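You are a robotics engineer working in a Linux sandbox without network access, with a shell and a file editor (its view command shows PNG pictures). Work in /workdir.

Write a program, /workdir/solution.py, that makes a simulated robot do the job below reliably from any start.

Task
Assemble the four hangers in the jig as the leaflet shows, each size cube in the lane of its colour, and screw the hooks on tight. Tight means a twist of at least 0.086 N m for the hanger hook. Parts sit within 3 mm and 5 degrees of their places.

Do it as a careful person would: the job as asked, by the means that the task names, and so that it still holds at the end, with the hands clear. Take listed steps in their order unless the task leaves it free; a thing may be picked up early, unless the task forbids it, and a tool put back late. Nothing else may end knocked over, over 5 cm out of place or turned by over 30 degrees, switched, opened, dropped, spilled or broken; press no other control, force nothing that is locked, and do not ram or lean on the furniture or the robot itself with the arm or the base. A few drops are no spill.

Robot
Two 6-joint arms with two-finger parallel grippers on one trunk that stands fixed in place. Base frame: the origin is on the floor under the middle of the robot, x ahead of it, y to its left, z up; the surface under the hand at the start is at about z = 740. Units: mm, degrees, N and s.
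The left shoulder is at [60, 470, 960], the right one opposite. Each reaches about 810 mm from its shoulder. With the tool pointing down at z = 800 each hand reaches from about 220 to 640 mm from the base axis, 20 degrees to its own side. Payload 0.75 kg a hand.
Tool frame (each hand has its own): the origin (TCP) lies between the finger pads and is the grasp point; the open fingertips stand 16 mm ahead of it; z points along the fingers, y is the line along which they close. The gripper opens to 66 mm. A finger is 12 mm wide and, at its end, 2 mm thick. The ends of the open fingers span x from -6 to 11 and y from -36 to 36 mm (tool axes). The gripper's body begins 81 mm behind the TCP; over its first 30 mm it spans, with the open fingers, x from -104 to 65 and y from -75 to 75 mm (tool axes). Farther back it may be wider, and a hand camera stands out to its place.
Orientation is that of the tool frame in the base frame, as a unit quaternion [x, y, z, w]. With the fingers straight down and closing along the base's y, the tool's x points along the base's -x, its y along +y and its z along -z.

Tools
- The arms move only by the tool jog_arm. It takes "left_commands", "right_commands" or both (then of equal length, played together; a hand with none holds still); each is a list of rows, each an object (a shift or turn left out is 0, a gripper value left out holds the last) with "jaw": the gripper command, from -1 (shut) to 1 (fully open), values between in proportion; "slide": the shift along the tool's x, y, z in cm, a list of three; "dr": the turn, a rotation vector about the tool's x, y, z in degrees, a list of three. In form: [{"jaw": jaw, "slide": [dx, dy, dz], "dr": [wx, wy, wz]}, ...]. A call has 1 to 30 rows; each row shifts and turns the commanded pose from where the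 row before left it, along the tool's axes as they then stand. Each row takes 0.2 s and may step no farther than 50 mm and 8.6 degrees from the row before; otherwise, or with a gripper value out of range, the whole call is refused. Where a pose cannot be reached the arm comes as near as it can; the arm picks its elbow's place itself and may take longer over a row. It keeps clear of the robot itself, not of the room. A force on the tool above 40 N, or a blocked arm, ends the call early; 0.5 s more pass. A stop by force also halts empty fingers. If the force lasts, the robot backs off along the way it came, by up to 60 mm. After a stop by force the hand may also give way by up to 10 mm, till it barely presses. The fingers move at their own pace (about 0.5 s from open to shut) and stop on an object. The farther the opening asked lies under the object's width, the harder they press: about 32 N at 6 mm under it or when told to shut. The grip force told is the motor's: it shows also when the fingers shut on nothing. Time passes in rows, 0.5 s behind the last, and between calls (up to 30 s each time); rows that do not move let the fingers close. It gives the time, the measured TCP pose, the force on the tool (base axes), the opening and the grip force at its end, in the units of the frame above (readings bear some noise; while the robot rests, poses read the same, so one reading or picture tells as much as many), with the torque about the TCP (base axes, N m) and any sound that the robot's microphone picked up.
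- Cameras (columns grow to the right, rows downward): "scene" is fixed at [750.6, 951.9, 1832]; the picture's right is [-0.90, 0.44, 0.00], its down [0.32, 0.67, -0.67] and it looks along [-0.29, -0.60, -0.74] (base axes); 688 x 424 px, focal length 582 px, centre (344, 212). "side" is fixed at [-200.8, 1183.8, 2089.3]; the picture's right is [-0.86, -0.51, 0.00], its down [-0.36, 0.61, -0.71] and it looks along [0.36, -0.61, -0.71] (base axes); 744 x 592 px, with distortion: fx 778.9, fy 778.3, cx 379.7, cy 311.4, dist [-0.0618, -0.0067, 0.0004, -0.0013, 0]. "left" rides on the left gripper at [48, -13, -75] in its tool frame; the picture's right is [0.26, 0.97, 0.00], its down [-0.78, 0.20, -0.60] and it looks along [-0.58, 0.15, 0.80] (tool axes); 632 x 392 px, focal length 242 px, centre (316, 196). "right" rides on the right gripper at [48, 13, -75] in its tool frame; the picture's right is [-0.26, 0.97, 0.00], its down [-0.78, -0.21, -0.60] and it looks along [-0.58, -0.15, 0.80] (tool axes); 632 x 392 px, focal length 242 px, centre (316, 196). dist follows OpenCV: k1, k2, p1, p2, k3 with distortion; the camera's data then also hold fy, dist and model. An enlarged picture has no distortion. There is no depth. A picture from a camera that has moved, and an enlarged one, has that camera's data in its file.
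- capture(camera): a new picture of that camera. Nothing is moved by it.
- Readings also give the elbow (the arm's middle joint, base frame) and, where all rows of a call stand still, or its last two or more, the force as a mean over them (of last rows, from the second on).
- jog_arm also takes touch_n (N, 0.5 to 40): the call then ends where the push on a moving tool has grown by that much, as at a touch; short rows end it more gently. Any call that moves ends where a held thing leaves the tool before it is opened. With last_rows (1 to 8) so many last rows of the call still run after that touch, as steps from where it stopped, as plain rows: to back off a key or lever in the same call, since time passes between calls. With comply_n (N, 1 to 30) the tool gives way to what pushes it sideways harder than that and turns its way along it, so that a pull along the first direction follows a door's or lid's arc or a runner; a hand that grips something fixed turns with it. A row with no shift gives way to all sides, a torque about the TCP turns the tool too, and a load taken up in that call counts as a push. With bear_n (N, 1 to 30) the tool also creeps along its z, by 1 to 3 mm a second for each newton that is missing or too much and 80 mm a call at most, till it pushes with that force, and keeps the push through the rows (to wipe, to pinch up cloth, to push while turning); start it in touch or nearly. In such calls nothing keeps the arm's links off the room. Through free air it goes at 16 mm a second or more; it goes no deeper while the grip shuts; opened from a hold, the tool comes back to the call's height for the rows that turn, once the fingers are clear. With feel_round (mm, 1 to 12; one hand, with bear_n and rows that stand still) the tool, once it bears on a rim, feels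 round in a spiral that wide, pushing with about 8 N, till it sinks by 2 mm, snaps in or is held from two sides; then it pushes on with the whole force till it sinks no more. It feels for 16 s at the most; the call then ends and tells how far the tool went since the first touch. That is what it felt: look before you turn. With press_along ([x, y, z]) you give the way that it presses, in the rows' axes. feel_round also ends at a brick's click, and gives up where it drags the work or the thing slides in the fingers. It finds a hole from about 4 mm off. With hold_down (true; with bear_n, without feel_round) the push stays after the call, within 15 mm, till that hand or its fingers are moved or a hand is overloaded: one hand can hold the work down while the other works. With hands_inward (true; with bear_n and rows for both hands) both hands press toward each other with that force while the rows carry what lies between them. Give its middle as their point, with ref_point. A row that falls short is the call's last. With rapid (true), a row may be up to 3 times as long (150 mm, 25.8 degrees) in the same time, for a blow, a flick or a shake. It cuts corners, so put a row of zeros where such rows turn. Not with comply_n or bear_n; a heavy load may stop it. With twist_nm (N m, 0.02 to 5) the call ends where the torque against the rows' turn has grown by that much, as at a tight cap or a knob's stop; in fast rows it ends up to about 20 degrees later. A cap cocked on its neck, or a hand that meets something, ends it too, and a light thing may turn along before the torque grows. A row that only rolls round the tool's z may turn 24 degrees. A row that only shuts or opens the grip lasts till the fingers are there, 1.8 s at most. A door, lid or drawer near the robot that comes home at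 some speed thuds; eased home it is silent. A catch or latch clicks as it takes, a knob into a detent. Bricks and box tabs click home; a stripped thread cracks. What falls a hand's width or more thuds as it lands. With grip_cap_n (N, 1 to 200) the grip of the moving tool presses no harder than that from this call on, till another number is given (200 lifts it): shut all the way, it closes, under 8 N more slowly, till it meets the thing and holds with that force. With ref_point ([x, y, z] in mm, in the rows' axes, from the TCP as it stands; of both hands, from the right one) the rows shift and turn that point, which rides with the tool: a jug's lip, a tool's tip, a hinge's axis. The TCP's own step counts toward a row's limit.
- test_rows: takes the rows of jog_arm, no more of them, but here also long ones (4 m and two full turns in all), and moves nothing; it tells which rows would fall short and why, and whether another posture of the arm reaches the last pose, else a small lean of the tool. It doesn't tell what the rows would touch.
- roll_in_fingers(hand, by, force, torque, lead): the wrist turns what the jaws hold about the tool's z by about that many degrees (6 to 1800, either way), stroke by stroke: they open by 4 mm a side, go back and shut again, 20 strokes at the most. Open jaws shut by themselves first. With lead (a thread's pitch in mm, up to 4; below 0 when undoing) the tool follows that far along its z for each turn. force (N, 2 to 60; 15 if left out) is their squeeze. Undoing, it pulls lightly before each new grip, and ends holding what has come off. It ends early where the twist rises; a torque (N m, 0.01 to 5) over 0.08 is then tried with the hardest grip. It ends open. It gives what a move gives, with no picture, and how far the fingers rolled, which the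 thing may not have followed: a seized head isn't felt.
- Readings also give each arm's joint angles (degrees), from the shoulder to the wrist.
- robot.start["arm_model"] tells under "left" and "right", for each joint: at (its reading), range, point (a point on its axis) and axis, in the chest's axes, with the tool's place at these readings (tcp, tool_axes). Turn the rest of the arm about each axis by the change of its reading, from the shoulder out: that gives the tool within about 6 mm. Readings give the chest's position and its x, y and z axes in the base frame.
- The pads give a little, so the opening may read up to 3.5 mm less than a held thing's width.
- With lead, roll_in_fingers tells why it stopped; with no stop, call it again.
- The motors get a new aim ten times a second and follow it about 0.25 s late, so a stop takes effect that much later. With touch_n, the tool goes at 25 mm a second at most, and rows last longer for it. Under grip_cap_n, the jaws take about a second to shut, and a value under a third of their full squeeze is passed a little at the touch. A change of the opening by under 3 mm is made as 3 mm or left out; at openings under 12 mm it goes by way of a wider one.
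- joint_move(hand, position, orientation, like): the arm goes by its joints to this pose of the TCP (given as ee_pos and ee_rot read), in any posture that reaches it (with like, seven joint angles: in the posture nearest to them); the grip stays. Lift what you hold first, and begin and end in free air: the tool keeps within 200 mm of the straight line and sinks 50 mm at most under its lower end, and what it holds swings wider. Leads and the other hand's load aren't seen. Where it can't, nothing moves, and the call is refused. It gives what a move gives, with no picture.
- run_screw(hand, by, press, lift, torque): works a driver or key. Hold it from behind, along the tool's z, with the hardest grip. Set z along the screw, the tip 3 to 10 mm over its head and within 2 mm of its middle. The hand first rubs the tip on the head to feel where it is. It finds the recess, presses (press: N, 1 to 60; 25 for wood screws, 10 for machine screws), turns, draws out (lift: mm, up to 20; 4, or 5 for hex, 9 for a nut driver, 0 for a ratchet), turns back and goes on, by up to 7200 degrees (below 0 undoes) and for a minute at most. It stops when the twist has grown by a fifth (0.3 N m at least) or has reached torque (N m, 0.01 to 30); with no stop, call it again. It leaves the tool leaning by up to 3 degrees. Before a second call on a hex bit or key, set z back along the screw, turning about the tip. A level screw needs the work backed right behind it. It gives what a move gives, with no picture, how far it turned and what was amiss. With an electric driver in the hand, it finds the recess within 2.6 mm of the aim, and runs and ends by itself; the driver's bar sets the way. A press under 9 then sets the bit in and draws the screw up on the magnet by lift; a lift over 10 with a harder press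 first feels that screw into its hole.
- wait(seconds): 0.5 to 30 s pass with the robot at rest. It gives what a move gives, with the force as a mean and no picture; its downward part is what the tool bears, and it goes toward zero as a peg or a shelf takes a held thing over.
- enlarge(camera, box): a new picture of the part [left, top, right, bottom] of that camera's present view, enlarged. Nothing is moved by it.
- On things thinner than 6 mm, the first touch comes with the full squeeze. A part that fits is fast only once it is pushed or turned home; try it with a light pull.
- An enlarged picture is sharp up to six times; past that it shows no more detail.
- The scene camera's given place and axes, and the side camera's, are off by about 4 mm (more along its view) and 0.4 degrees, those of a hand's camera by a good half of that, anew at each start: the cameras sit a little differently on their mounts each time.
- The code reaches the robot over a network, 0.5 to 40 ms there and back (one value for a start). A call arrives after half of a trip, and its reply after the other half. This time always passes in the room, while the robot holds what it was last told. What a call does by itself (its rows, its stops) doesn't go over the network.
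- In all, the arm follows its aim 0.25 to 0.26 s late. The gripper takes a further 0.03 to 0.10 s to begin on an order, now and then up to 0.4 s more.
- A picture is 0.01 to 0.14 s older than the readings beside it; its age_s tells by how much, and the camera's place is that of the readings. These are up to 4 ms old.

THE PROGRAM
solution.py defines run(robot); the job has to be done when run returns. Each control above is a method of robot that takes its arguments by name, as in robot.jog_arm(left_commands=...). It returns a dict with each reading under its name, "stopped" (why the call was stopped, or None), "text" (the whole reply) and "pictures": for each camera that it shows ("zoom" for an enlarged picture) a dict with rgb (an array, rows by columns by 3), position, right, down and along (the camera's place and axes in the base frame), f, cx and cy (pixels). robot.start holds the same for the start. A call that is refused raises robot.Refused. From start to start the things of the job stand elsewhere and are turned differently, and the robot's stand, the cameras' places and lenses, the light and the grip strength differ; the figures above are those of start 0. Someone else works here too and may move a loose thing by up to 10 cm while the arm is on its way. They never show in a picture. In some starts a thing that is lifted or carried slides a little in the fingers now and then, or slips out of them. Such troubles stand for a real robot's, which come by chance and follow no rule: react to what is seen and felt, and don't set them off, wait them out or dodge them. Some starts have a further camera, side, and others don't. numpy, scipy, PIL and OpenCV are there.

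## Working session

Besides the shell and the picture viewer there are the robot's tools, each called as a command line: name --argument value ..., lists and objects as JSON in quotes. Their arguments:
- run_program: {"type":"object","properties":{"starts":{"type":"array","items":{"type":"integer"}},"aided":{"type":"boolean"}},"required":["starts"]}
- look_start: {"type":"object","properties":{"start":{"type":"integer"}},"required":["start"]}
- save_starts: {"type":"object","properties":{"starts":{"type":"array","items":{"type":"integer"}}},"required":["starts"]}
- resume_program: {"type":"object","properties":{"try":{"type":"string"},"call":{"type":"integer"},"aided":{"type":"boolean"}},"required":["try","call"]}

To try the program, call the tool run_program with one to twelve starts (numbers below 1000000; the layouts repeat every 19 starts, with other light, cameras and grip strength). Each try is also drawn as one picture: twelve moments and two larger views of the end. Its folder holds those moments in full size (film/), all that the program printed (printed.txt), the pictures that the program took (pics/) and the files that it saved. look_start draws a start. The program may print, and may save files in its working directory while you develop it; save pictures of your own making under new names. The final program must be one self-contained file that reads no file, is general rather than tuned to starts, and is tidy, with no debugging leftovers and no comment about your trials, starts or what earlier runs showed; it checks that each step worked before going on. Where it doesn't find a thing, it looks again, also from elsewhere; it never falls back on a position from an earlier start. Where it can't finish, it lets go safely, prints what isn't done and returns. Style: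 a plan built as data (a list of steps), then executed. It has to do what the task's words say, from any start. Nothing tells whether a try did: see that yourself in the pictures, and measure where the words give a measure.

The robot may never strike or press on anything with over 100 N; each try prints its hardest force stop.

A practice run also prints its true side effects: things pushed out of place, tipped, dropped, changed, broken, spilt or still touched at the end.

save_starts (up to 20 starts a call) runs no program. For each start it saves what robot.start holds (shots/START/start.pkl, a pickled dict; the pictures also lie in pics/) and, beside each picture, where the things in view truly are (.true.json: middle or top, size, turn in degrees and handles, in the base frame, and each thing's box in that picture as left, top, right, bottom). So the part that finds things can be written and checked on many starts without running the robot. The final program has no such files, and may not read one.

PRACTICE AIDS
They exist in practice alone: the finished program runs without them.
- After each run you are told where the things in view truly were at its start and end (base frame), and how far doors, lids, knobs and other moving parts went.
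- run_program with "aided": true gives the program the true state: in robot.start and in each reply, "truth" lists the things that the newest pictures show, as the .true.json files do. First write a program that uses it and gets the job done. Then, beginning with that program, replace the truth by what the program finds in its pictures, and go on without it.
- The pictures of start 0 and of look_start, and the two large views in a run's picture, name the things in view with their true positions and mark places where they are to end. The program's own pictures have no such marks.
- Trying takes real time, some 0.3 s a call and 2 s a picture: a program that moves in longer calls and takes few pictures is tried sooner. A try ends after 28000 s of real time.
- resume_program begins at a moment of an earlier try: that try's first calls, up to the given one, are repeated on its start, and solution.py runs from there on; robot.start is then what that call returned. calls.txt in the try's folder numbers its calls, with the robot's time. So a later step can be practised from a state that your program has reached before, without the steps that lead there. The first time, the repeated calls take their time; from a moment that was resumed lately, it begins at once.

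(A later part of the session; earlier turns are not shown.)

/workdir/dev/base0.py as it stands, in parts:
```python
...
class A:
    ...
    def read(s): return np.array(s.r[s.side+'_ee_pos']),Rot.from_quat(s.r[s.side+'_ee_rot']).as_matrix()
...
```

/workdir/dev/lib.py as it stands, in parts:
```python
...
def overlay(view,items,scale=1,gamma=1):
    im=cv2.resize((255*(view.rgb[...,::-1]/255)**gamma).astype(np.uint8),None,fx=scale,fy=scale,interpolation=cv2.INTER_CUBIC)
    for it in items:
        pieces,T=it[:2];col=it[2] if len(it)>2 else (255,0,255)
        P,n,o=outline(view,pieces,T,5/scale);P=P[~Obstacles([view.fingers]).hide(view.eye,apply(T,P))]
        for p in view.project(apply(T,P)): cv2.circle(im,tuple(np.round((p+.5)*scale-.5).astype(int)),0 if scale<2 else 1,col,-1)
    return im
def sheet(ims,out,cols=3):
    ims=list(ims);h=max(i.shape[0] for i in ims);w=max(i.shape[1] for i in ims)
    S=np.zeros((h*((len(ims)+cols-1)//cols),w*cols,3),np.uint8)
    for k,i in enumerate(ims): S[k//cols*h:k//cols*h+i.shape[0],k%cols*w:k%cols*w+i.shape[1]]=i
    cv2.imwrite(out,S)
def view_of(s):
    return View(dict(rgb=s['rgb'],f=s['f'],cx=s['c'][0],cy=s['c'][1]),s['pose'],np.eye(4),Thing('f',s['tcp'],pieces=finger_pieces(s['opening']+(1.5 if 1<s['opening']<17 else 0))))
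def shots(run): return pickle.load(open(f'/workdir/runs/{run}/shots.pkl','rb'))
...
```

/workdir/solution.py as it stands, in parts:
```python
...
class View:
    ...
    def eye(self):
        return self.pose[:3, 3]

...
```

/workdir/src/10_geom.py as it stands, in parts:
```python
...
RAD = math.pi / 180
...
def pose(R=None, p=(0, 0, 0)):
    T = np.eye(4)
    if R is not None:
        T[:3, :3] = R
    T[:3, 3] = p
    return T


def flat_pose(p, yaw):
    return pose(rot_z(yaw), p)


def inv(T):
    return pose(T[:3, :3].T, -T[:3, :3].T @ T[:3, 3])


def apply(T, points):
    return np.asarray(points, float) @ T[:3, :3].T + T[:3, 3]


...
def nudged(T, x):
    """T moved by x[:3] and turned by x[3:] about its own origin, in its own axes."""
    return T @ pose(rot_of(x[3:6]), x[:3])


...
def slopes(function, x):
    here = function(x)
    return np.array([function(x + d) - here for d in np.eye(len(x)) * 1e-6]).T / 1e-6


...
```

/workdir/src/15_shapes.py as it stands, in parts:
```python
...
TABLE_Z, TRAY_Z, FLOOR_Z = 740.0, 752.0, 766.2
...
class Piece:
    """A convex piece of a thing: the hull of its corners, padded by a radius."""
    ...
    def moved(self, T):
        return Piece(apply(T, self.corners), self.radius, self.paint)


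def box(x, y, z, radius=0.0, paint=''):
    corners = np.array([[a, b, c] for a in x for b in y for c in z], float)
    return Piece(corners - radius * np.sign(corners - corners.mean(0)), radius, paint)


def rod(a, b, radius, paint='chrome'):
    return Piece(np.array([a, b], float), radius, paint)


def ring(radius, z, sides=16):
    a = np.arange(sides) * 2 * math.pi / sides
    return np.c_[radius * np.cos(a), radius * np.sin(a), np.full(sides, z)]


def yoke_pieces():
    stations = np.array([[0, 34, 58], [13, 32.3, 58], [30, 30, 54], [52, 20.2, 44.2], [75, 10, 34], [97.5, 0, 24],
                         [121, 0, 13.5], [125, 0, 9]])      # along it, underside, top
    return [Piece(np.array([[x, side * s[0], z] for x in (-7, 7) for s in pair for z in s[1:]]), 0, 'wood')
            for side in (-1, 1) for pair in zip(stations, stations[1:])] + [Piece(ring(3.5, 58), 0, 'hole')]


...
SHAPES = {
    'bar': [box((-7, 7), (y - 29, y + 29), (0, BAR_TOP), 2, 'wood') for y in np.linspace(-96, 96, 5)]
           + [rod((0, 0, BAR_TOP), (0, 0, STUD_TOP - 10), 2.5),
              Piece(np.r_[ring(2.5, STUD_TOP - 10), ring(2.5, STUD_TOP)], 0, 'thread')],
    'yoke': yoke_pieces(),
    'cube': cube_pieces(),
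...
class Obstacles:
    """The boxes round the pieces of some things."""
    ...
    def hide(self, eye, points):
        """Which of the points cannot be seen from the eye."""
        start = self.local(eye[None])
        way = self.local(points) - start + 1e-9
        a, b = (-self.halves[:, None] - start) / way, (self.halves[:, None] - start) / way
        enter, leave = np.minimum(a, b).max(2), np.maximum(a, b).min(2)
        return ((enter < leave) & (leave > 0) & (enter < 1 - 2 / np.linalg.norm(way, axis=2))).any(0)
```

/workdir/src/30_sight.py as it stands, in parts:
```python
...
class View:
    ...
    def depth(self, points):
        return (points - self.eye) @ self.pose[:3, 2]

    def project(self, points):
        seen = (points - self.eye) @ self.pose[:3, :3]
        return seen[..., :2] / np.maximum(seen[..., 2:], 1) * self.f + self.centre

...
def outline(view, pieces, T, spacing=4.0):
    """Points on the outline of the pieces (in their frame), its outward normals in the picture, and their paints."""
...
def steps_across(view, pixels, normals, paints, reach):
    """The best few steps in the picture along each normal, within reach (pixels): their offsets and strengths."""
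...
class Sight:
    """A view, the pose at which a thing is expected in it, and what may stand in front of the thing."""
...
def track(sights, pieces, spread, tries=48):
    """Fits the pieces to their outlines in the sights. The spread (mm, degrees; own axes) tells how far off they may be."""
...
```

View /tmp/s.png

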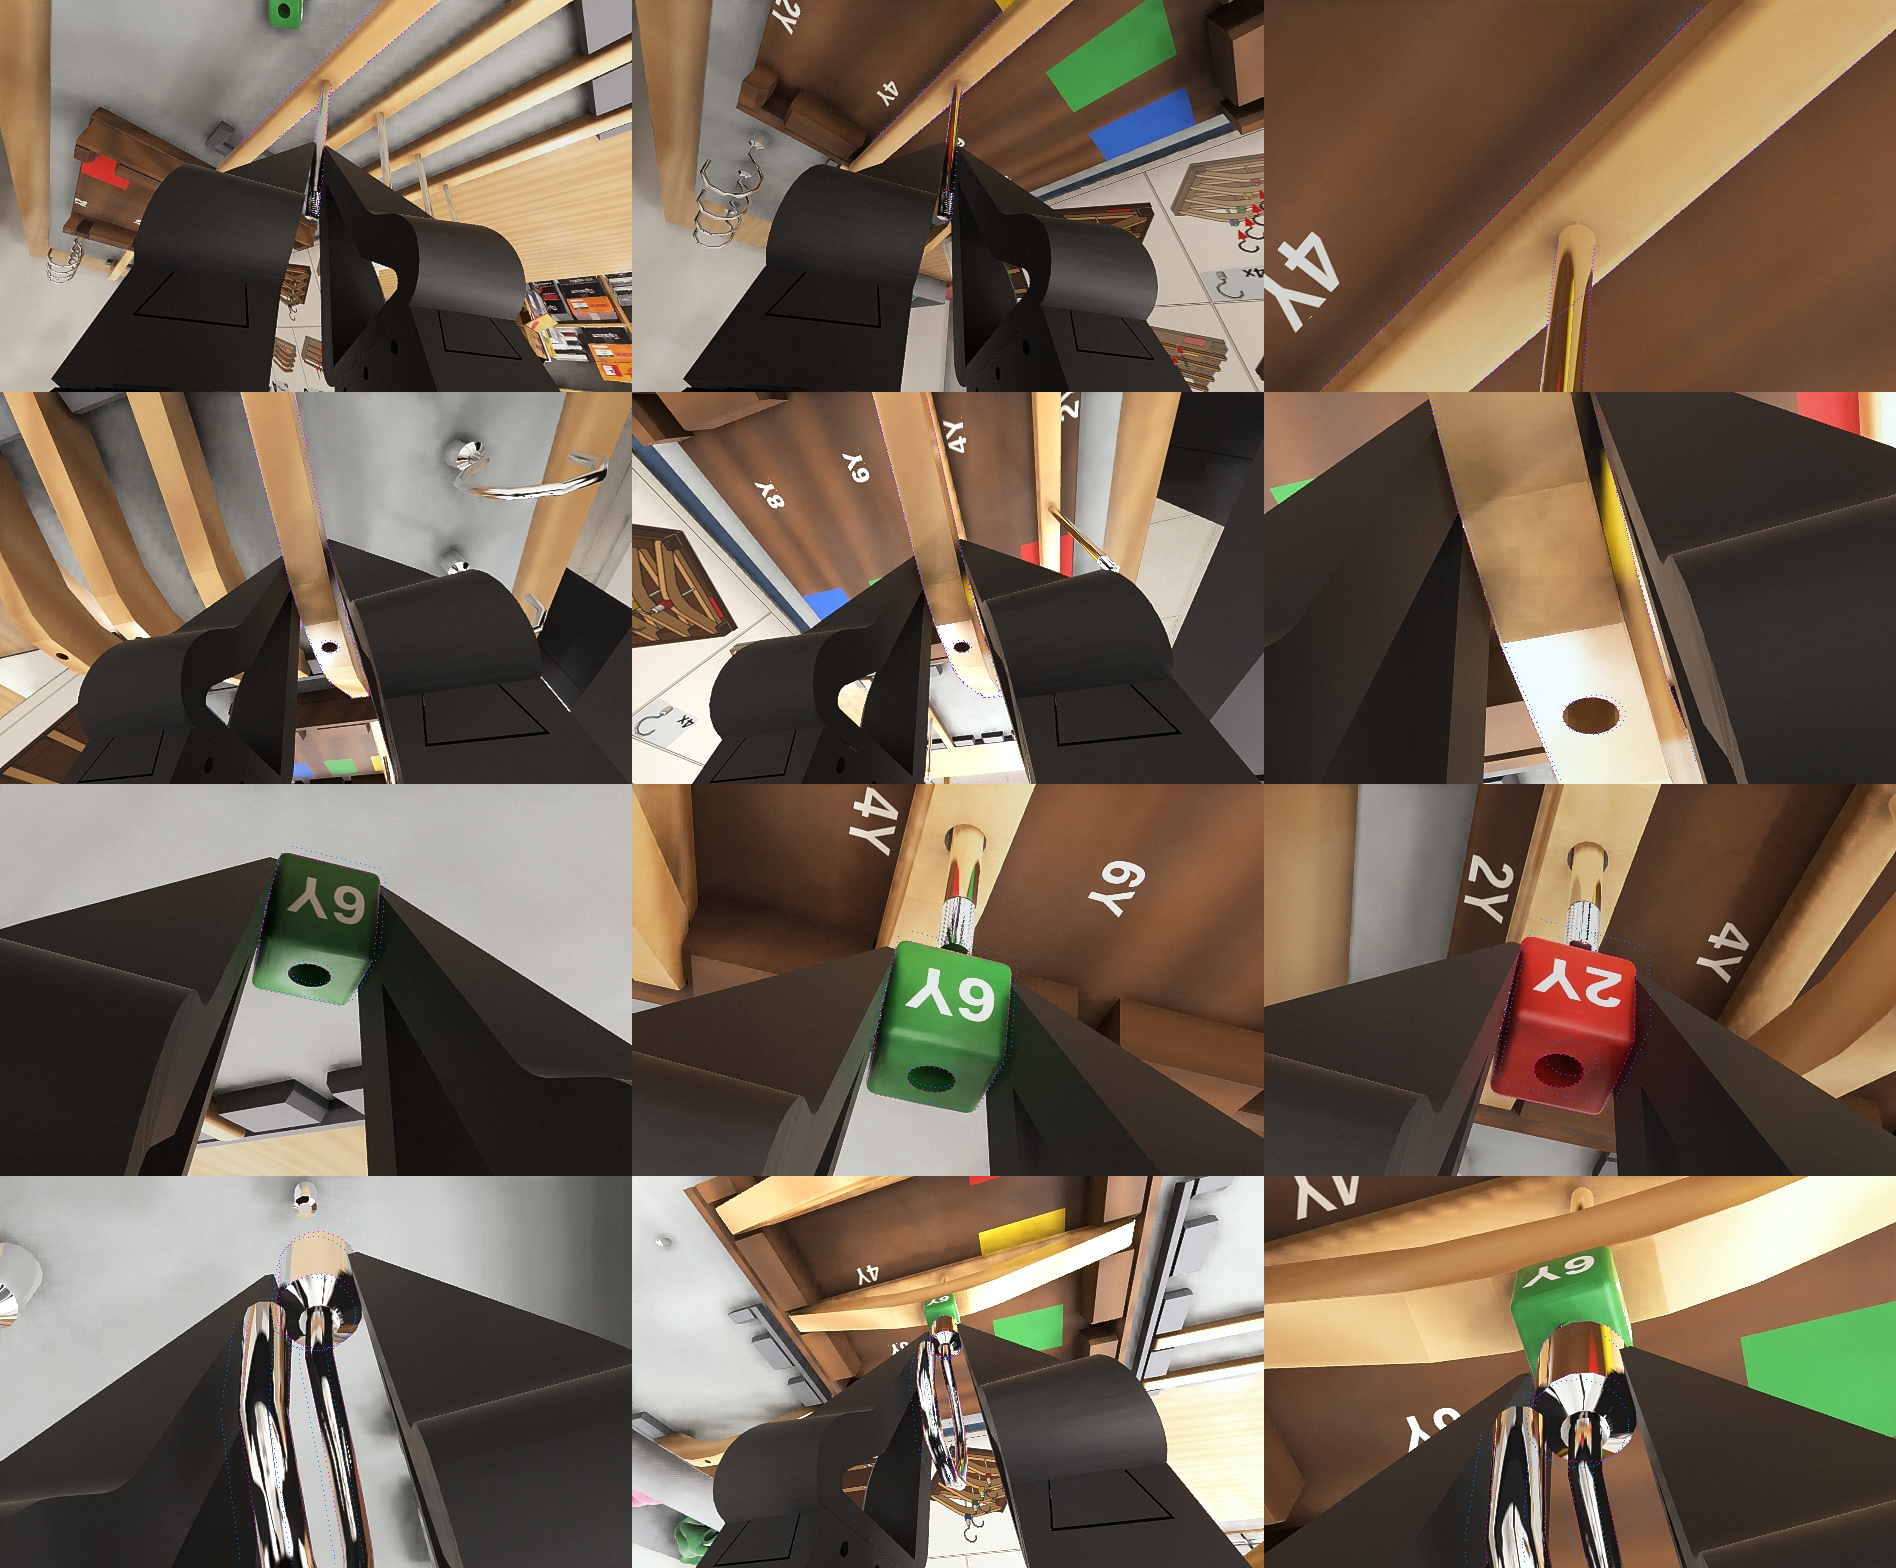

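```bash
cd /workdir; cat >> dev/lib.py <<'E'
def shape_fit(sets,make,p0,names=None,spread=(3,1,3,3,4,3),rounds=3,show=True):
    """sets: list of (list of sights, H) ; make(p)->pieces. Joint fit of shape parameters and one nudge per set."""
    p=np.array(p0,float)
    for it in range(rounds):
        rowsA=[];rowsb=[];xs=[];info=[]
        for k,(sights,H) in enumerate(sets):
            pcs=[q.moved(H) for q in make(p)];f=track(sights,pcs,spread);xs.append(f.nudge);info.append(f)
            for s in sights:
                v=s.view;T=nudged(s.pose,f.nudge)
                P,n,pa=outline(v,pcs,T,3);ok=~Obstacles([v.fingers,*s.screens]).hide(v.eye,apply(T,P));P,n,pa=P[ok],n[ok],pa[ok]
                px=v.project(apply(T,P));per=v.f/v.depth(apply(T,P))
                off,st=steps_across(v,px,n,pa,np.maximum(.6*per,2.5));j=np.argmax(st*np.exp(-.5*(off/np.maximum(.3*per,1)[:,None])**2),1)
                off=off[np.arange(len(j)),j];st=st[np.arange(len(j)),j]
                J=slopes(lambda y:(v.project(apply(nudged(s.pose,y),P))*n).sum(1),f.nudge)
                Jp=np.zeros((len(P),len(p)))
                for a in range(len(p)):
                    q=p.copy();q[a]+=.1;P2,n2,pa2=outline(v,[u.moved(H) for u in make(q)],T,.7);px2=v.project(apply(T,P2))
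                    d=np.linalg.norm(px[:,None]-px2[None],axis=2)+100*(n@n2.T<.8)+100*(pa[:,None]!=pa2[None]);m=d.argmin(1)
                    Jp[:,a]=((px2[m]-px)*n).sum(1)/.1*(d.min(1)<8)
                w=np.sqrt(st/(1+(off/np.maximum(.15*per,.7))**2))/.7
                A=np.zeros((len(P),len(p)+6*len(sets)));A[:,:len(p)]=Jp;A[:,len(p)+6*k:len(p)+6*k+6]=J
                rowsA.append(A*w[:,None]);rowsb.append(off*w)
        sp=np.r_[np.ones(len(p)),np.tile(np.array(spread)*[1,1,1,RAD,RAD,RAD],len(sets))]/2
        A=np.vstack(rowsA+[np.diag(1/sp)]);b=np.r_[np.concatenate(rowsb),np.r_[p0-p,-np.concatenate(xs)]/sp]
        d=np.linalg.lstsq(A,b,rcond=None)[0];p=p+d[:len(p)];sd=np.sqrt(np.diag(np.linalg.inv(A.T@A)))[:len(p)]*2
        if show: print(it,p,'+-',sd,'rms',np.sqrt(np.mean((b-A@d)**2)).round(2))
    for f in info: print('   ',f.nudge[:3],f.nudge[3:]/RAD,round(f.share,2))
    return p,info
def held_set(ss):
    return [Sight(view_of(s),s['tcp']@pose(p=(2.5,0,11))) for s in ss],inv(pose(p=(2.5,0,11)))@ss[0]['hold']
E
cat > /tmp/a.py <<'E'
exec(open('/workdir/dev/lib.py').read())
A=shots('013_start7');B=shots('014_start7')
def cube(p,c): return [box((-8,8),(-8,8),(-8-p[2],8+p[2]),p[0],c),Piece(ring(p[1],8+p[2],32),0,'hole')]
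for c,ii in(('green',(4,6)),('red',(12,14))):
    p,f=shape_fit([held_set([B[i]]) for i in ii],lambda p:cube(p,c),[1,3.25,0])
S,H=held_set([B[14]]);v=S[0].view
a=overlay(v,[([q.moved(H) for q in cube(p,'red')],nudged(S[0].pose,f[1].nudge),(255,255,0))],4)[300:1400,800:1600]
S,H=held_set([B[20]]);v=S[0].view;pcs=[q.moved(H) for q in SHAPES['hook']];f=track(S,pcs,(3,.7,3,2,5,2))
b=overlay(v,[(pcs,nudged(S[0].pose,f.nudge))],4)[100:1200,800:1600]
sheet([a,b],'/tmp/s.png',2)
E
python3 /tmp/a.py
```

```text
0 [ 1.28  3.19 -0.01] +- [0.24 0.05 0.06] rms 0.51
1 [ 1.35  3.17 -0.03] +- [0.25 0.05 0.06] rms 0.5
2 [ 1.33  3.17 -0.04] +- [0.25 0.05 0.06] rms 0.49
    [-1.48  0.    1.29] [-1.14  0.87 -0.85] 0.74
    [-1.69  0.22  1.41] [-1.37  1.28 -1.39] 0.82
0 [1.45 3.2  0.16] +- [0.25 0.04 0.09] rms 0.57
1 [1.65 3.21 0.19] +- [0.26 0.05 0.1 ] rms 0.57
2 [1.66 3.21 0.19] +- [0.25 0.04 0.1 ] rms 0.56
    [-2.53 -0.51  1.61] [-0.95  0.13 -0.77] 0.81
    [-3.04 -0.72  1.57] [-0.97  0.81 -0.99] 0.8
```

View /tmp/s.png

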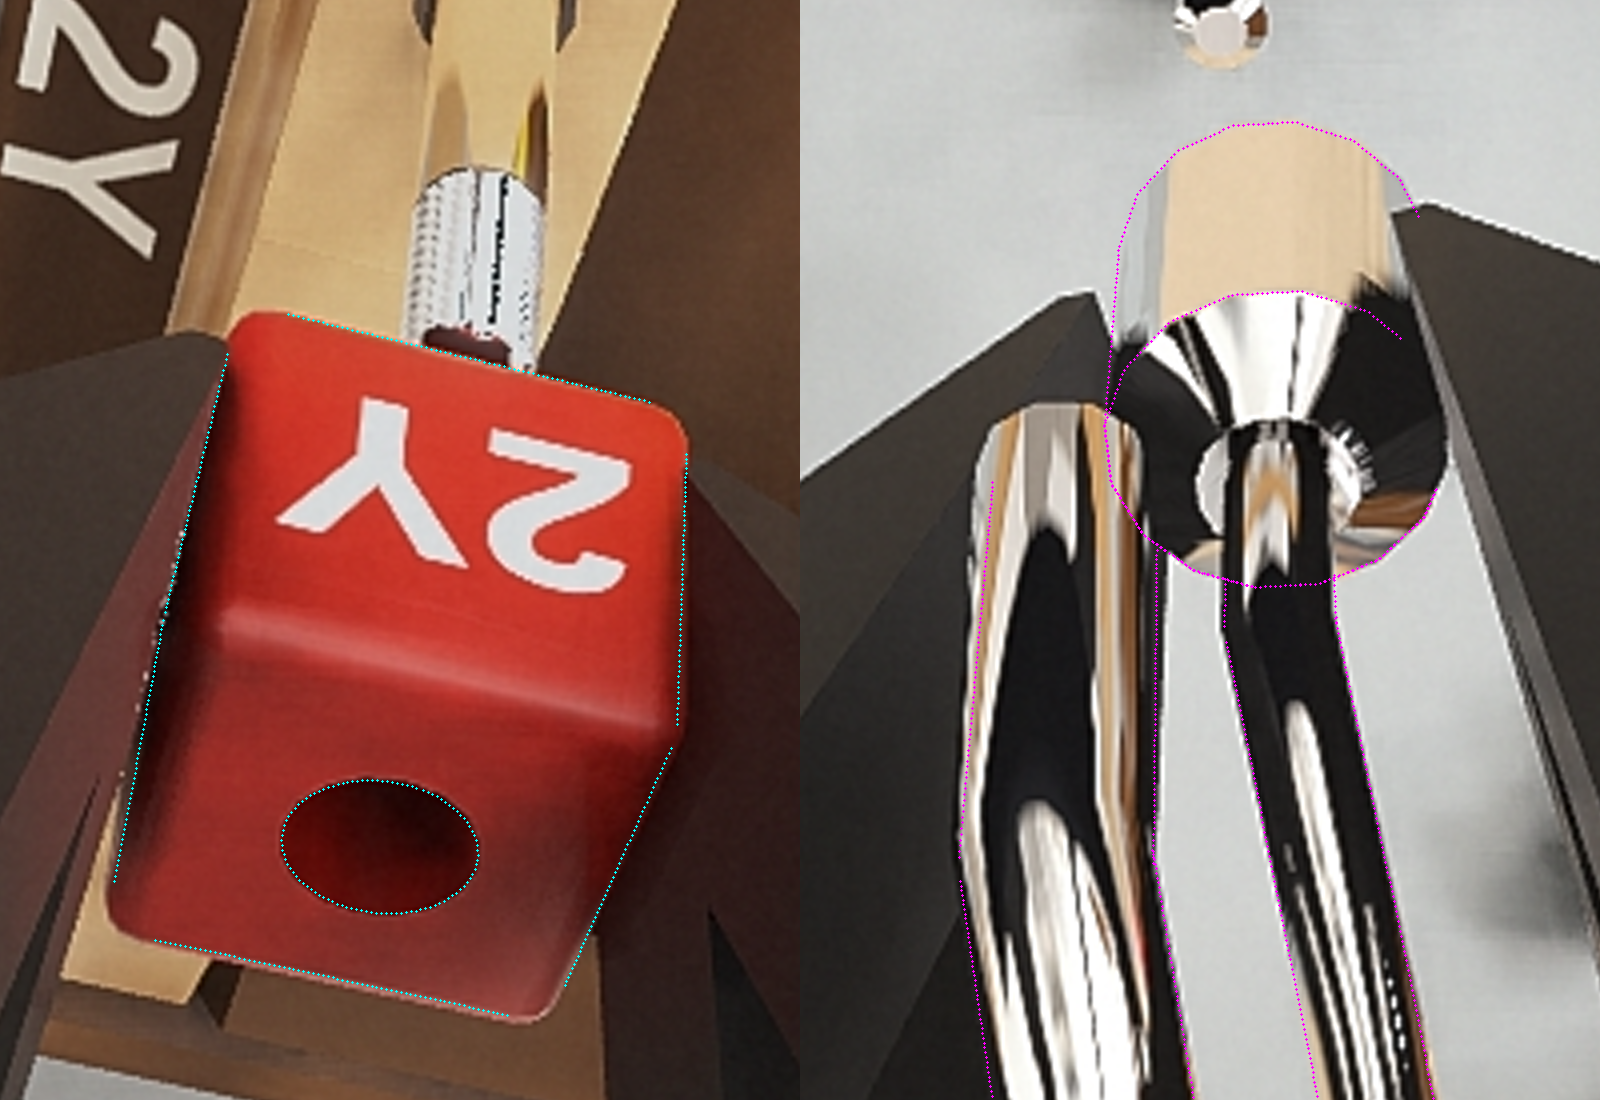

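```bash
cd /workdir; cat > /tmp/a.py <<'E'
exec(open('/workdir/dev/lib.py').read())
A=shots('013_start7');B=shots('014_start7');C=shots('018_start7')
def bar(p): return [box((-7,7),(y-29,y+29),(0,12),p[0],'wood') for y in np.linspace(-96,96,5)]+[rod((0,0,12),(0,0,84),p[1]),Piece(np.r_[ring(2.5,84),ring(2.5,94)],0,'thread')]
print('bar');p,f=shape_fit([held_set(A[3:7]),held_set(A[11:15])],bar,[2,2.5],spread=(2,.7,2,4,4,5))
def yoke(p):
    P=yoke_pieces()[:-1]
    return [Piece(q.corners*[p[1]/7,1,1],0,'wood') for q in P]+[Piece(ring(p[0],58,32),0,'hole')]
print('yoke');p,f=shape_fit([held_set(A[19:23]),held_set(A[27:31])],yoke,[3.5,7],spread=(1.5,.7,1.5,2,3,2))
W=flat_pose((419.99,-72.44,FLOOR_Z),-0.297*RAD)@inv(flat_pose((415,-70,FLOOR_Z),0))
print(C[5]['pose'][:3,3],C[7]['pose'][:3,3],B[16]['part'])
E
python3 /tmp/a.py; cat dev/probe6.py | head -40; grep -A18 "== 7 " /tmp/dump.txt | grep hook
```

```text
bar
0 [2.14 2.51] +- [0.06 0.01] rms 0.58
1 [2.18 2.51] +- [0.06 0.01] rms 0.57
2 [2.19 2.51] +- [0.06 0.01] rms 0.56
    [-0.72  0.35  2.4 ] [-0.17  0.27 -0.17] 0.76
    [-1.07  0.32  3.53] [ 0.31  0.54 -0.17] 0.7
yoke
0 [3.23 7.02] +- [0.03 0.03] rms 0.57
1 [3.21 7.01] +- [0.02 0.03] rms 0.59
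2 [3.2 7. ] +- [0.02 0.03] rms 0.6
    [-0.65 -0.07  0.7 ] [-1.4  -0.37 -0.09] 0.7
    [-0.17  0.28  0.81] [-0.37 -0.24  0.39] 0.74
[ 309.61 -634.94  861.32] [ 306.88 -190.    862.11] [[   1.      0.01    0.    308.93]
 [  -0.01    1.      0.   -276.87]
 [   0.      0.      1.    752.  ]
 [   0.      0.      0.      1.  ]]
def shoot(C,arm,tag,P,hs,sl,ds,span=None):
    P=np.array(P,float);b=arm.bearing(P)/RAD
    o=C.free_views(arm,viewpoints(arm,P,[h-b for h in hs],sl,(0,-20,20,-45,45,-90,90),ds),20)
    if not o: print('no view',tag);return
    try: C.travel(arm,o[0])
    except Trouble as e: print(tag,e);return
    snap(tag,arm);
    if span: snap(tag+'z',arm,P,span)
def run(robot):
  try:
    (C,hooks,W,T),robot=restore('/workdir/runs/016_start7/ck_tight.pkl',robot);L,R=C.arms
    R.load=None;hooks[0].pose=W@flat_pose((380,-70,852),-25*RAD)
    R.glide(raised(R.tcp,110));R.reset_aim();R.jaws(0);L.jaws(0)
    w=lambda *p:apply(W,p)
    shoot(C,R,'yoke',w(488,-373,785),(0,),(55,50,45,40),(220,260),170)
    shoot(C,R,'yoke2',w(488,-440,785),(0,),(55,50,45,40),(170,220),100)
    shoot(C,R,'hook',w(305,-479,790),(90,),(65,60,55,50,45),(170,200,230),90)
    shoot(C,R,'hook2',w(305,-343,790),(-90,),(65,60,55,50,45),(170,200,230),90)
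    shoot(C,R,'rackA',w(450,-490,760),(90,0),(0,10),(220,260))
    shoot(C,R,'rackB',w(450,-255,760),(90,0),(0,10),(220,260))
    shoot(C,R,'rackC',w(420,-255,760),(0,20),(50,45,40),(200,240),100)
    shoot(C,R,'far',w(600,-400,760),(0,),(20,30),(300,350))
    shoot(C,R,'stud',w(310,-70,850),(45,60),(70,65,60,55),(160,200),40)
    C.park(R)
    shoot(C,L,'rackD',w(450,115,760),(-90,0),(0,10),(220,260))
    shoot(C,L,'rackE',w(450,350,760),(-90,0),(0,10),(220,260))
    shoot(C,L,'rackF',w(420,350,760),(0,20),(50,45,40),(200,240),100)
    shoot(C,L,'bar',w(495,233,800),(0,),(55,50,45,40),(200,240),120)
    shoot(C,L,'farL',w(600,100,760),(-20,),(20,30),(300,350))
    shoot(C,L,'near',w(260,200,750),(-20,),(0,10),(300,350))
  finally: pickle.dump(SHOTS,open('shots.pkl','wb'))
    hanger hook [305.0, -411.0, 789.0] [44.0, 13.0, 75.0] 0.0 0 [752.0, 827.0] 
    hanger hook [305.0, -343.0, 789.0] [44.0, 13.0, 75.0] 0.0 0 [752.0, 827.0] 
    hanger hook [305.0, -275.0, 789.0] [44.0, 13.0, 75.0] 0.0 0 [752.0, 827.0] 
```

```bash
cd /workdir; sed -i 's/Piece(ring(3.5, 58), 0, .hole.)/Piece(ring(3.2, 58), 0, '"'hole'"')/; s/box((-8, 8), (-8, 8), (-8, 8), 1, colour), Piece(ring(3.25, 8), 0, .hole.), Piece(ring(3.25, -8)/box((-8, 8), (-8, 8), (-8, 8), 1.45, colour), Piece(ring(3.2, 8), 0, '"'hole'"'), Piece(ring(3.2, -8)/; s/(0, BAR_TOP), 2, .wood.)/(0, BAR_TOP), 2.2, '"'wood'"')/; s/def ring(radius, z, sides=16)/def ring(radius, z, sides=24)/' src/15_shapes.py; grep -n "3.2\|2.2" src/15_shapes.py; cat > /tmp/a.py <<'E'
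exec(open('/workdir/dev/lib.py').read())
A=shots('013_start7');B=shots('014_start7');C=shots('018_start7')
W=flat_pose((419.99,-72.44,FLOOR_Z),-0.297*RAD)@inv(flat_pose((415,-70,FLOOR_Z),0))
ims=[]
S,H=held_set(A[3:7]);pcs=[q.moved(H) for q in SHAPES['bar']];f=track(S,pcs,(2,.7,2,4,4,5));print(f.nudge)
ims.append(overlay(S[1].view,[(pcs,nudged(S[1].pose,f.nudge))],2,.7)[:,400:900])
for i,y in((4,-479),(6,-343)):
    v=view_of(C[i]);T=W@pose(p=(305,y,752));f=track([Sight(v,T),Sight(view_of(C[i+1]),T)],SHAPES['hook'],(3,3,2,1,1,5));print(f.nudge,f.share)
    T=nudged(T,f.nudge)
    ims.append(overlay(view_of(C[i+1]),[(SHAPES['hook'],T)],2)[:,350:950])
v=view_of(B[16]);T=B[16]['part']
for y in (-479,-411,-343,-275):
    T=W@pose(p=(305,y,752));f=track([Sight(view_of(C[j]),T) for j in (4,6,8,9,10)]+[Sight(view_of(B[16]),T),Sight(view_of(A[16]),T)],SHAPES['hook'],(3,3,2,1,1,5));print(f.nudge,f.share,f.sought)
sheet(ims,'/tmp/s.png',3)
E
python3 /tmp/a.py
```

```text
43:            for side in (-1, 1) for pair in zip(stations, stations[1:])] + [Piece(ring(3.2, 58), 0, 'hole')]
47:    return [box((-8, 8), (-8, 8), (-8, 8), 1.45, colour), Piece(ring(3.2, 8), 0, 'hole'), Piece(ring(3.2, -8)[::-1], 0, 'hole')]
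62:    return [box((-212, 103), (-744, 138), (TABLE_Z - 20, TRAY_Z)), box((-258, 700), (-950, 600), (0, TABLE_Z)),
76:    'bar': [box((-7, 7), (y - 29, y + 29), (0, BAR_TOP), 2.2, 'wood') for y in np.linspace(-96, 96, 5)]
[-0.36  0.25  1.99 -0.   -0.   -0.  ]
[-1.07  3.54 -2.49 -0.03  0.   -0.09] 0.5669741900225255
[-0.65 -2.01 -1.53  0.    0.01  0.  ] 0.6283157633404629
[-1.14  0.61 -0.64  0.01  0.   -0.01] 0.6518214047874782 217
[-1.06  0.44 -1.77  0.01  0.01 -0.01] 0.6156205063025882 316
[-0.28 -0.19 -0.63 -0.02 -0.01  0.01] 0.6011523866916078 270
[-1.33  0.18  1.88 -0.01 -0.02 -0.02] 0.2291492988822391 440
```

View /tmp/s.png

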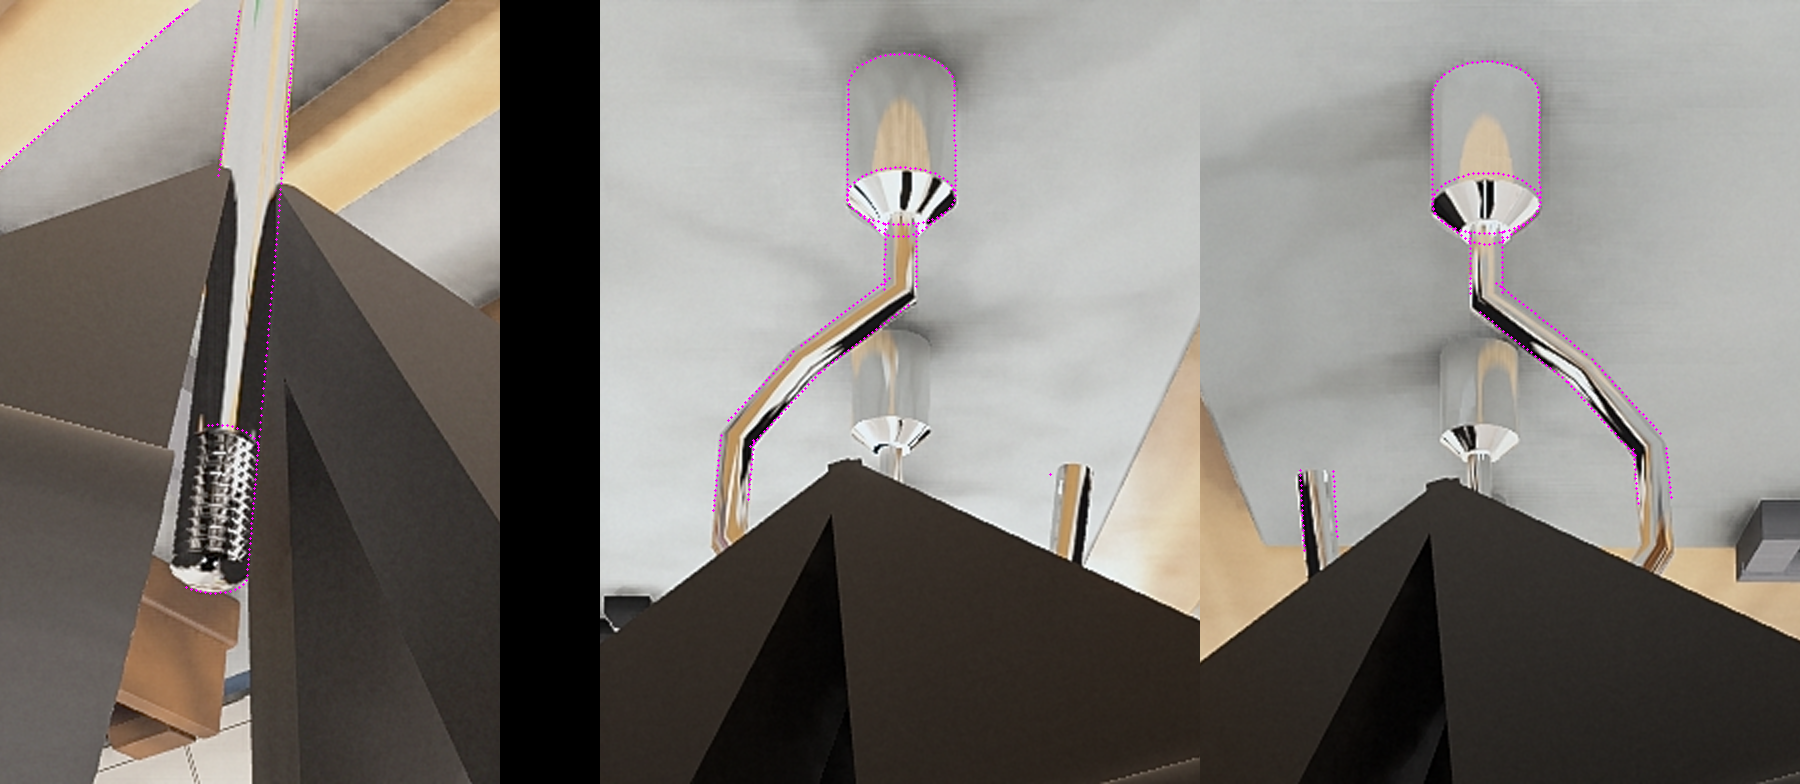

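```bash
cd /workdir; cat > /tmp/a.py <<'E'
exec(open('/workdir/dev/lib.py').read())
A=shots('013_start7');B=shots('014_start7');C=shots('018_start7')
W=flat_pose((419.99,-72.44,FLOOR_Z),-0.297*RAD)@inv(flat_pose((415,-70,FLOOR_Z),0))
def hook(p):
    h,neck,cz,R,a0,da,r,rc,hc,cx=p
    loop=[(cx+R*math.cos(a),0,cz+R*math.sin(a)) for a in (a0*4+np.arange(8)*da)*RAD]
    wire=[(0,0,hc),(0,0,neck)]+loop
    return [Piece(np.r_[ring(6.5,0),ring(6.5,h)],0,'chrome'),Piece(np.r_[ring(6.5,h),ring(rc,hc)],0,'cone'),Piece(ring(rc,hc),0,'con2')]+[rod(a,b,r) for a,b in zip(wire,wire[1:])]
sets=[([Sight(view_of(C[j]),W@pose(p=(304,y,751))) for j in (i,i+1)],np.eye(4)) for i,y in((4,-478),(6,-343))]
sets+=[held_set(B[19:23])]
sets+=[([Sight(view_of(s),W@pose(p=(304,y,751)))],np.eye(4)) for s,y in ((A[16],-275),(A[17],-275),(A[24],-275),(B[16],-275),(B[16],-343),(C[8],-411),(C[9],-275))]
p,f=shape_fit(sets,hook,[14.5,26.5,53,20.3,-14.5,36,1.9,3,18,0],rounds=5,spread=(2,2,2,2,2,3))
ims=[]
for k,j in((0,1),(1,1),(2,1)):
    s=sets[k][0][j];ims.append(overlay(s.view,[([q.moved(sets[k][1]) for q in hook(p)],nudged(s.pose,f[k].nudge))],2)[:,350:950])
s=sets[2][0][2];ims.append(overlay(s.view,[([q.moved(sets[2][1]) for q in hook(p)],nudged(s.pose,f[2].nudge))],3)[300:1084,650:1250])
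s=sets[3][0][0];ims.append(overlay(s.view,[(hook(p),nudged(s.pose,f[3].nudge))],4)[:784,1650:2250])
s=sets[7][0][0];ims.append(overlay(s.view,[(hook(p),nudged(s.pose,f[7].nudge))],4)[400:1184,400:1000])
sheet(ims,'/tmp/s.png',3)
E
python3 /tmp/a.py
```

```text
numpy/_core/fromnumeric.py:3860: RuntimeWarning: Mean of empty slice.
  return _methods._mean(a, axis=axis, dtype=dtype,
numpy/_core/_methods.py:144: RuntimeWarning: invalid value encountered in scalar divide
  ret = ret.dtype.type(ret / rcount)
Traceback (most recent call last):
  File "/tmp/a.py", line 12, in <module>
    p,f=shape_fit(sets,hook,[14.5,26.5,53,20.3,-14.5,36,1.9,3,18,0],rounds=5,spread=(2,2,2,2,2,3))
        ~~~~~~~~~^^^^^^^^^^^^^^^^^^^^^^^^^^^^^^^^^^^^^^^^^^^^^^^^^^^^^^^^^^^^^^^^^^^^^^^^^^^^^^^^^
  File "<string>", line 43, in shape_fit
  File "/workdir/src/30_sight.py", line 133, in steps_across
    stride = float(np.clip(round(np.median(reach) / 25), 1, 3))
                           ~~~~~^^^^^^^^^^^^^^^^^^^^^^^
ValueError: cannot convert float NaN to integer
```

View /tmp/s.png

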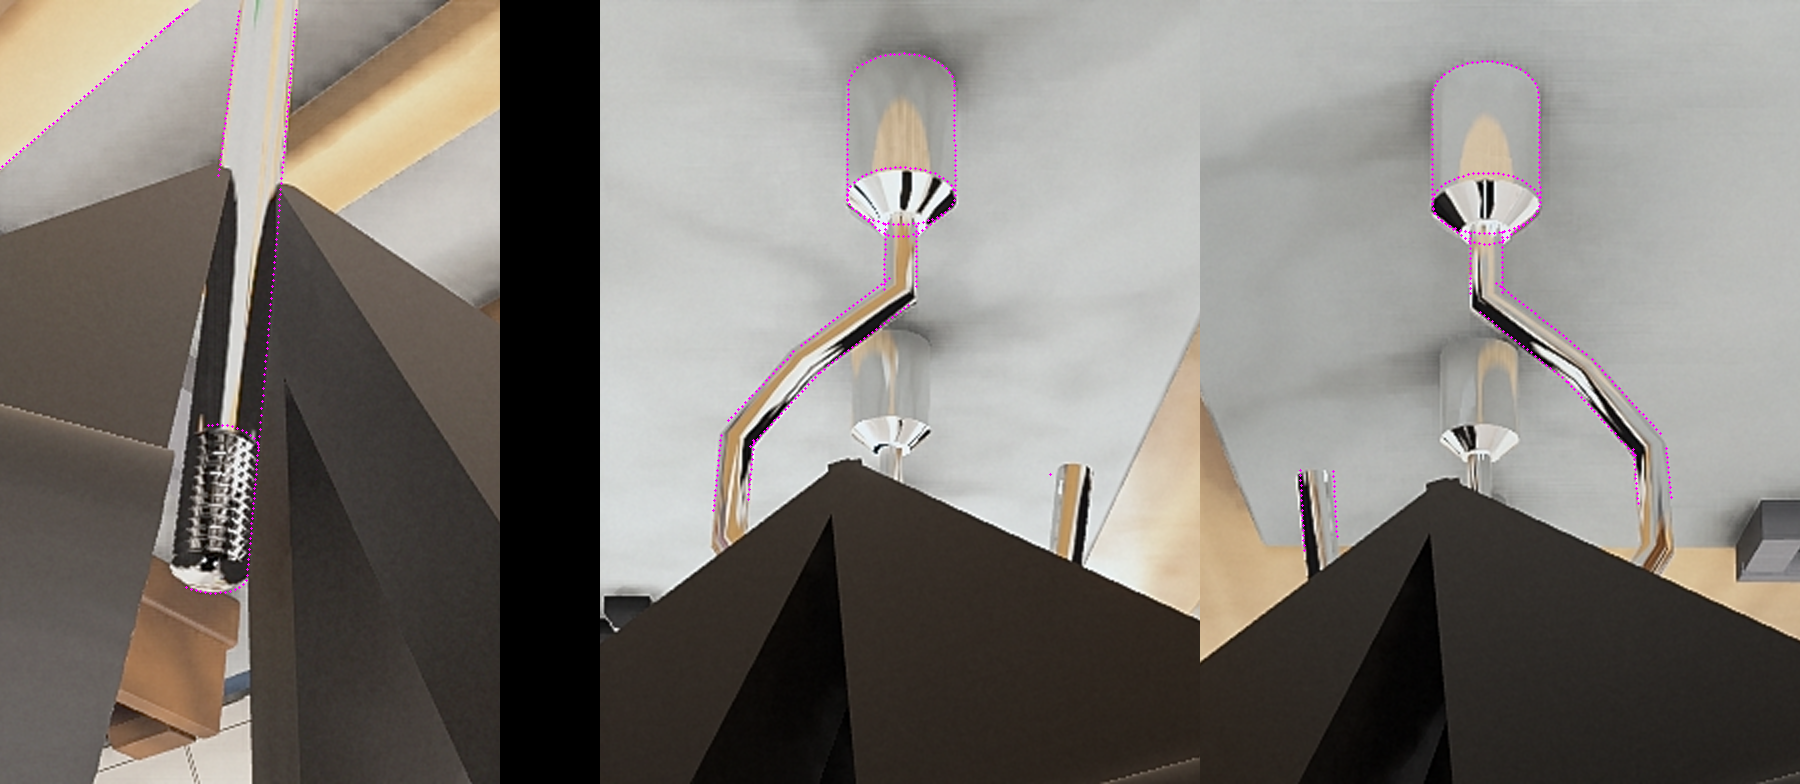

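```bash
cd /workdir; sed -i 's/^                px=v.project(apply(T,P));per=/                if len(P)<5: continue\n                px=v.project(apply(T,P));per=/' dev/lib.py; python3 /tmp/a.py
```

```text
0 [ 14.58  26.64  52.81  20.43 -14.51  35.87   1.88   3.03  18.01  -0.08] +- [0.08 0.17 0.16 0.1  0.19 0.14 0.01 0.03 0.1  0.12] rms 0.75
1 [ 14.64  26.86  52.44  20.48 -14.49  35.73   1.86   3.03  18.    -0.15] +- [0.08 0.17 0.17 0.09 0.2  0.15 0.01 0.03 0.1  0.12] rms 0.73
2 [ 14.69  27.04  52.36  20.47 -14.39  35.62   1.85   3.04  18.03  -0.21] +- [0.07 0.15 0.12 0.08 0.21 0.15 0.01 0.03 0.08 0.1 ] rms 0.73
3 [ 14.69  27.14  52.29  20.41 -14.21  35.47   1.84   3.04  18.01  -0.26] +- [0.07 0.14 0.14 0.08 0.22 0.16 0.01 0.03 0.08 0.1 ] rms 0.73
4 [ 14.75  27.29  52.28  20.39 -14.11  35.35   1.83   3.04  18.05  -0.26] +- [0.08 0.15 0.16 0.08 0.2  0.15 0.01 0.03 0.1  0.09] rms 0.72
    [ 0.04  1.64 -0.94] [-2.16  0.25 -0.35] 0.58
    [ 0.27 -0.76  0.26] [2.54 0.8  0.7 ] 0.69
    [ 0.87  1.11 -0.34] [ 0.74 -0.02  0.37] 0.72
    [0. 0. 0.] [0. 0. 0.] 0.0
    [0. 0. 0.] [0. 0. 0.] 0.0
    [0. 0. 0.] [0. 0. 0.] 0.0
    [ 0.81  0.06 -0.44] [-0.2   0.28 -0.46] 0.61
    [ 0.77 -0.1  -0.28] [ 0.08  0.35 -0.16] 0.61
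    [0. 0. 0.] [0. 0. 0.] 0.0
    [-0.25  0.49 -0.05] [-0.06  0.18 -1.24] 0.18
```

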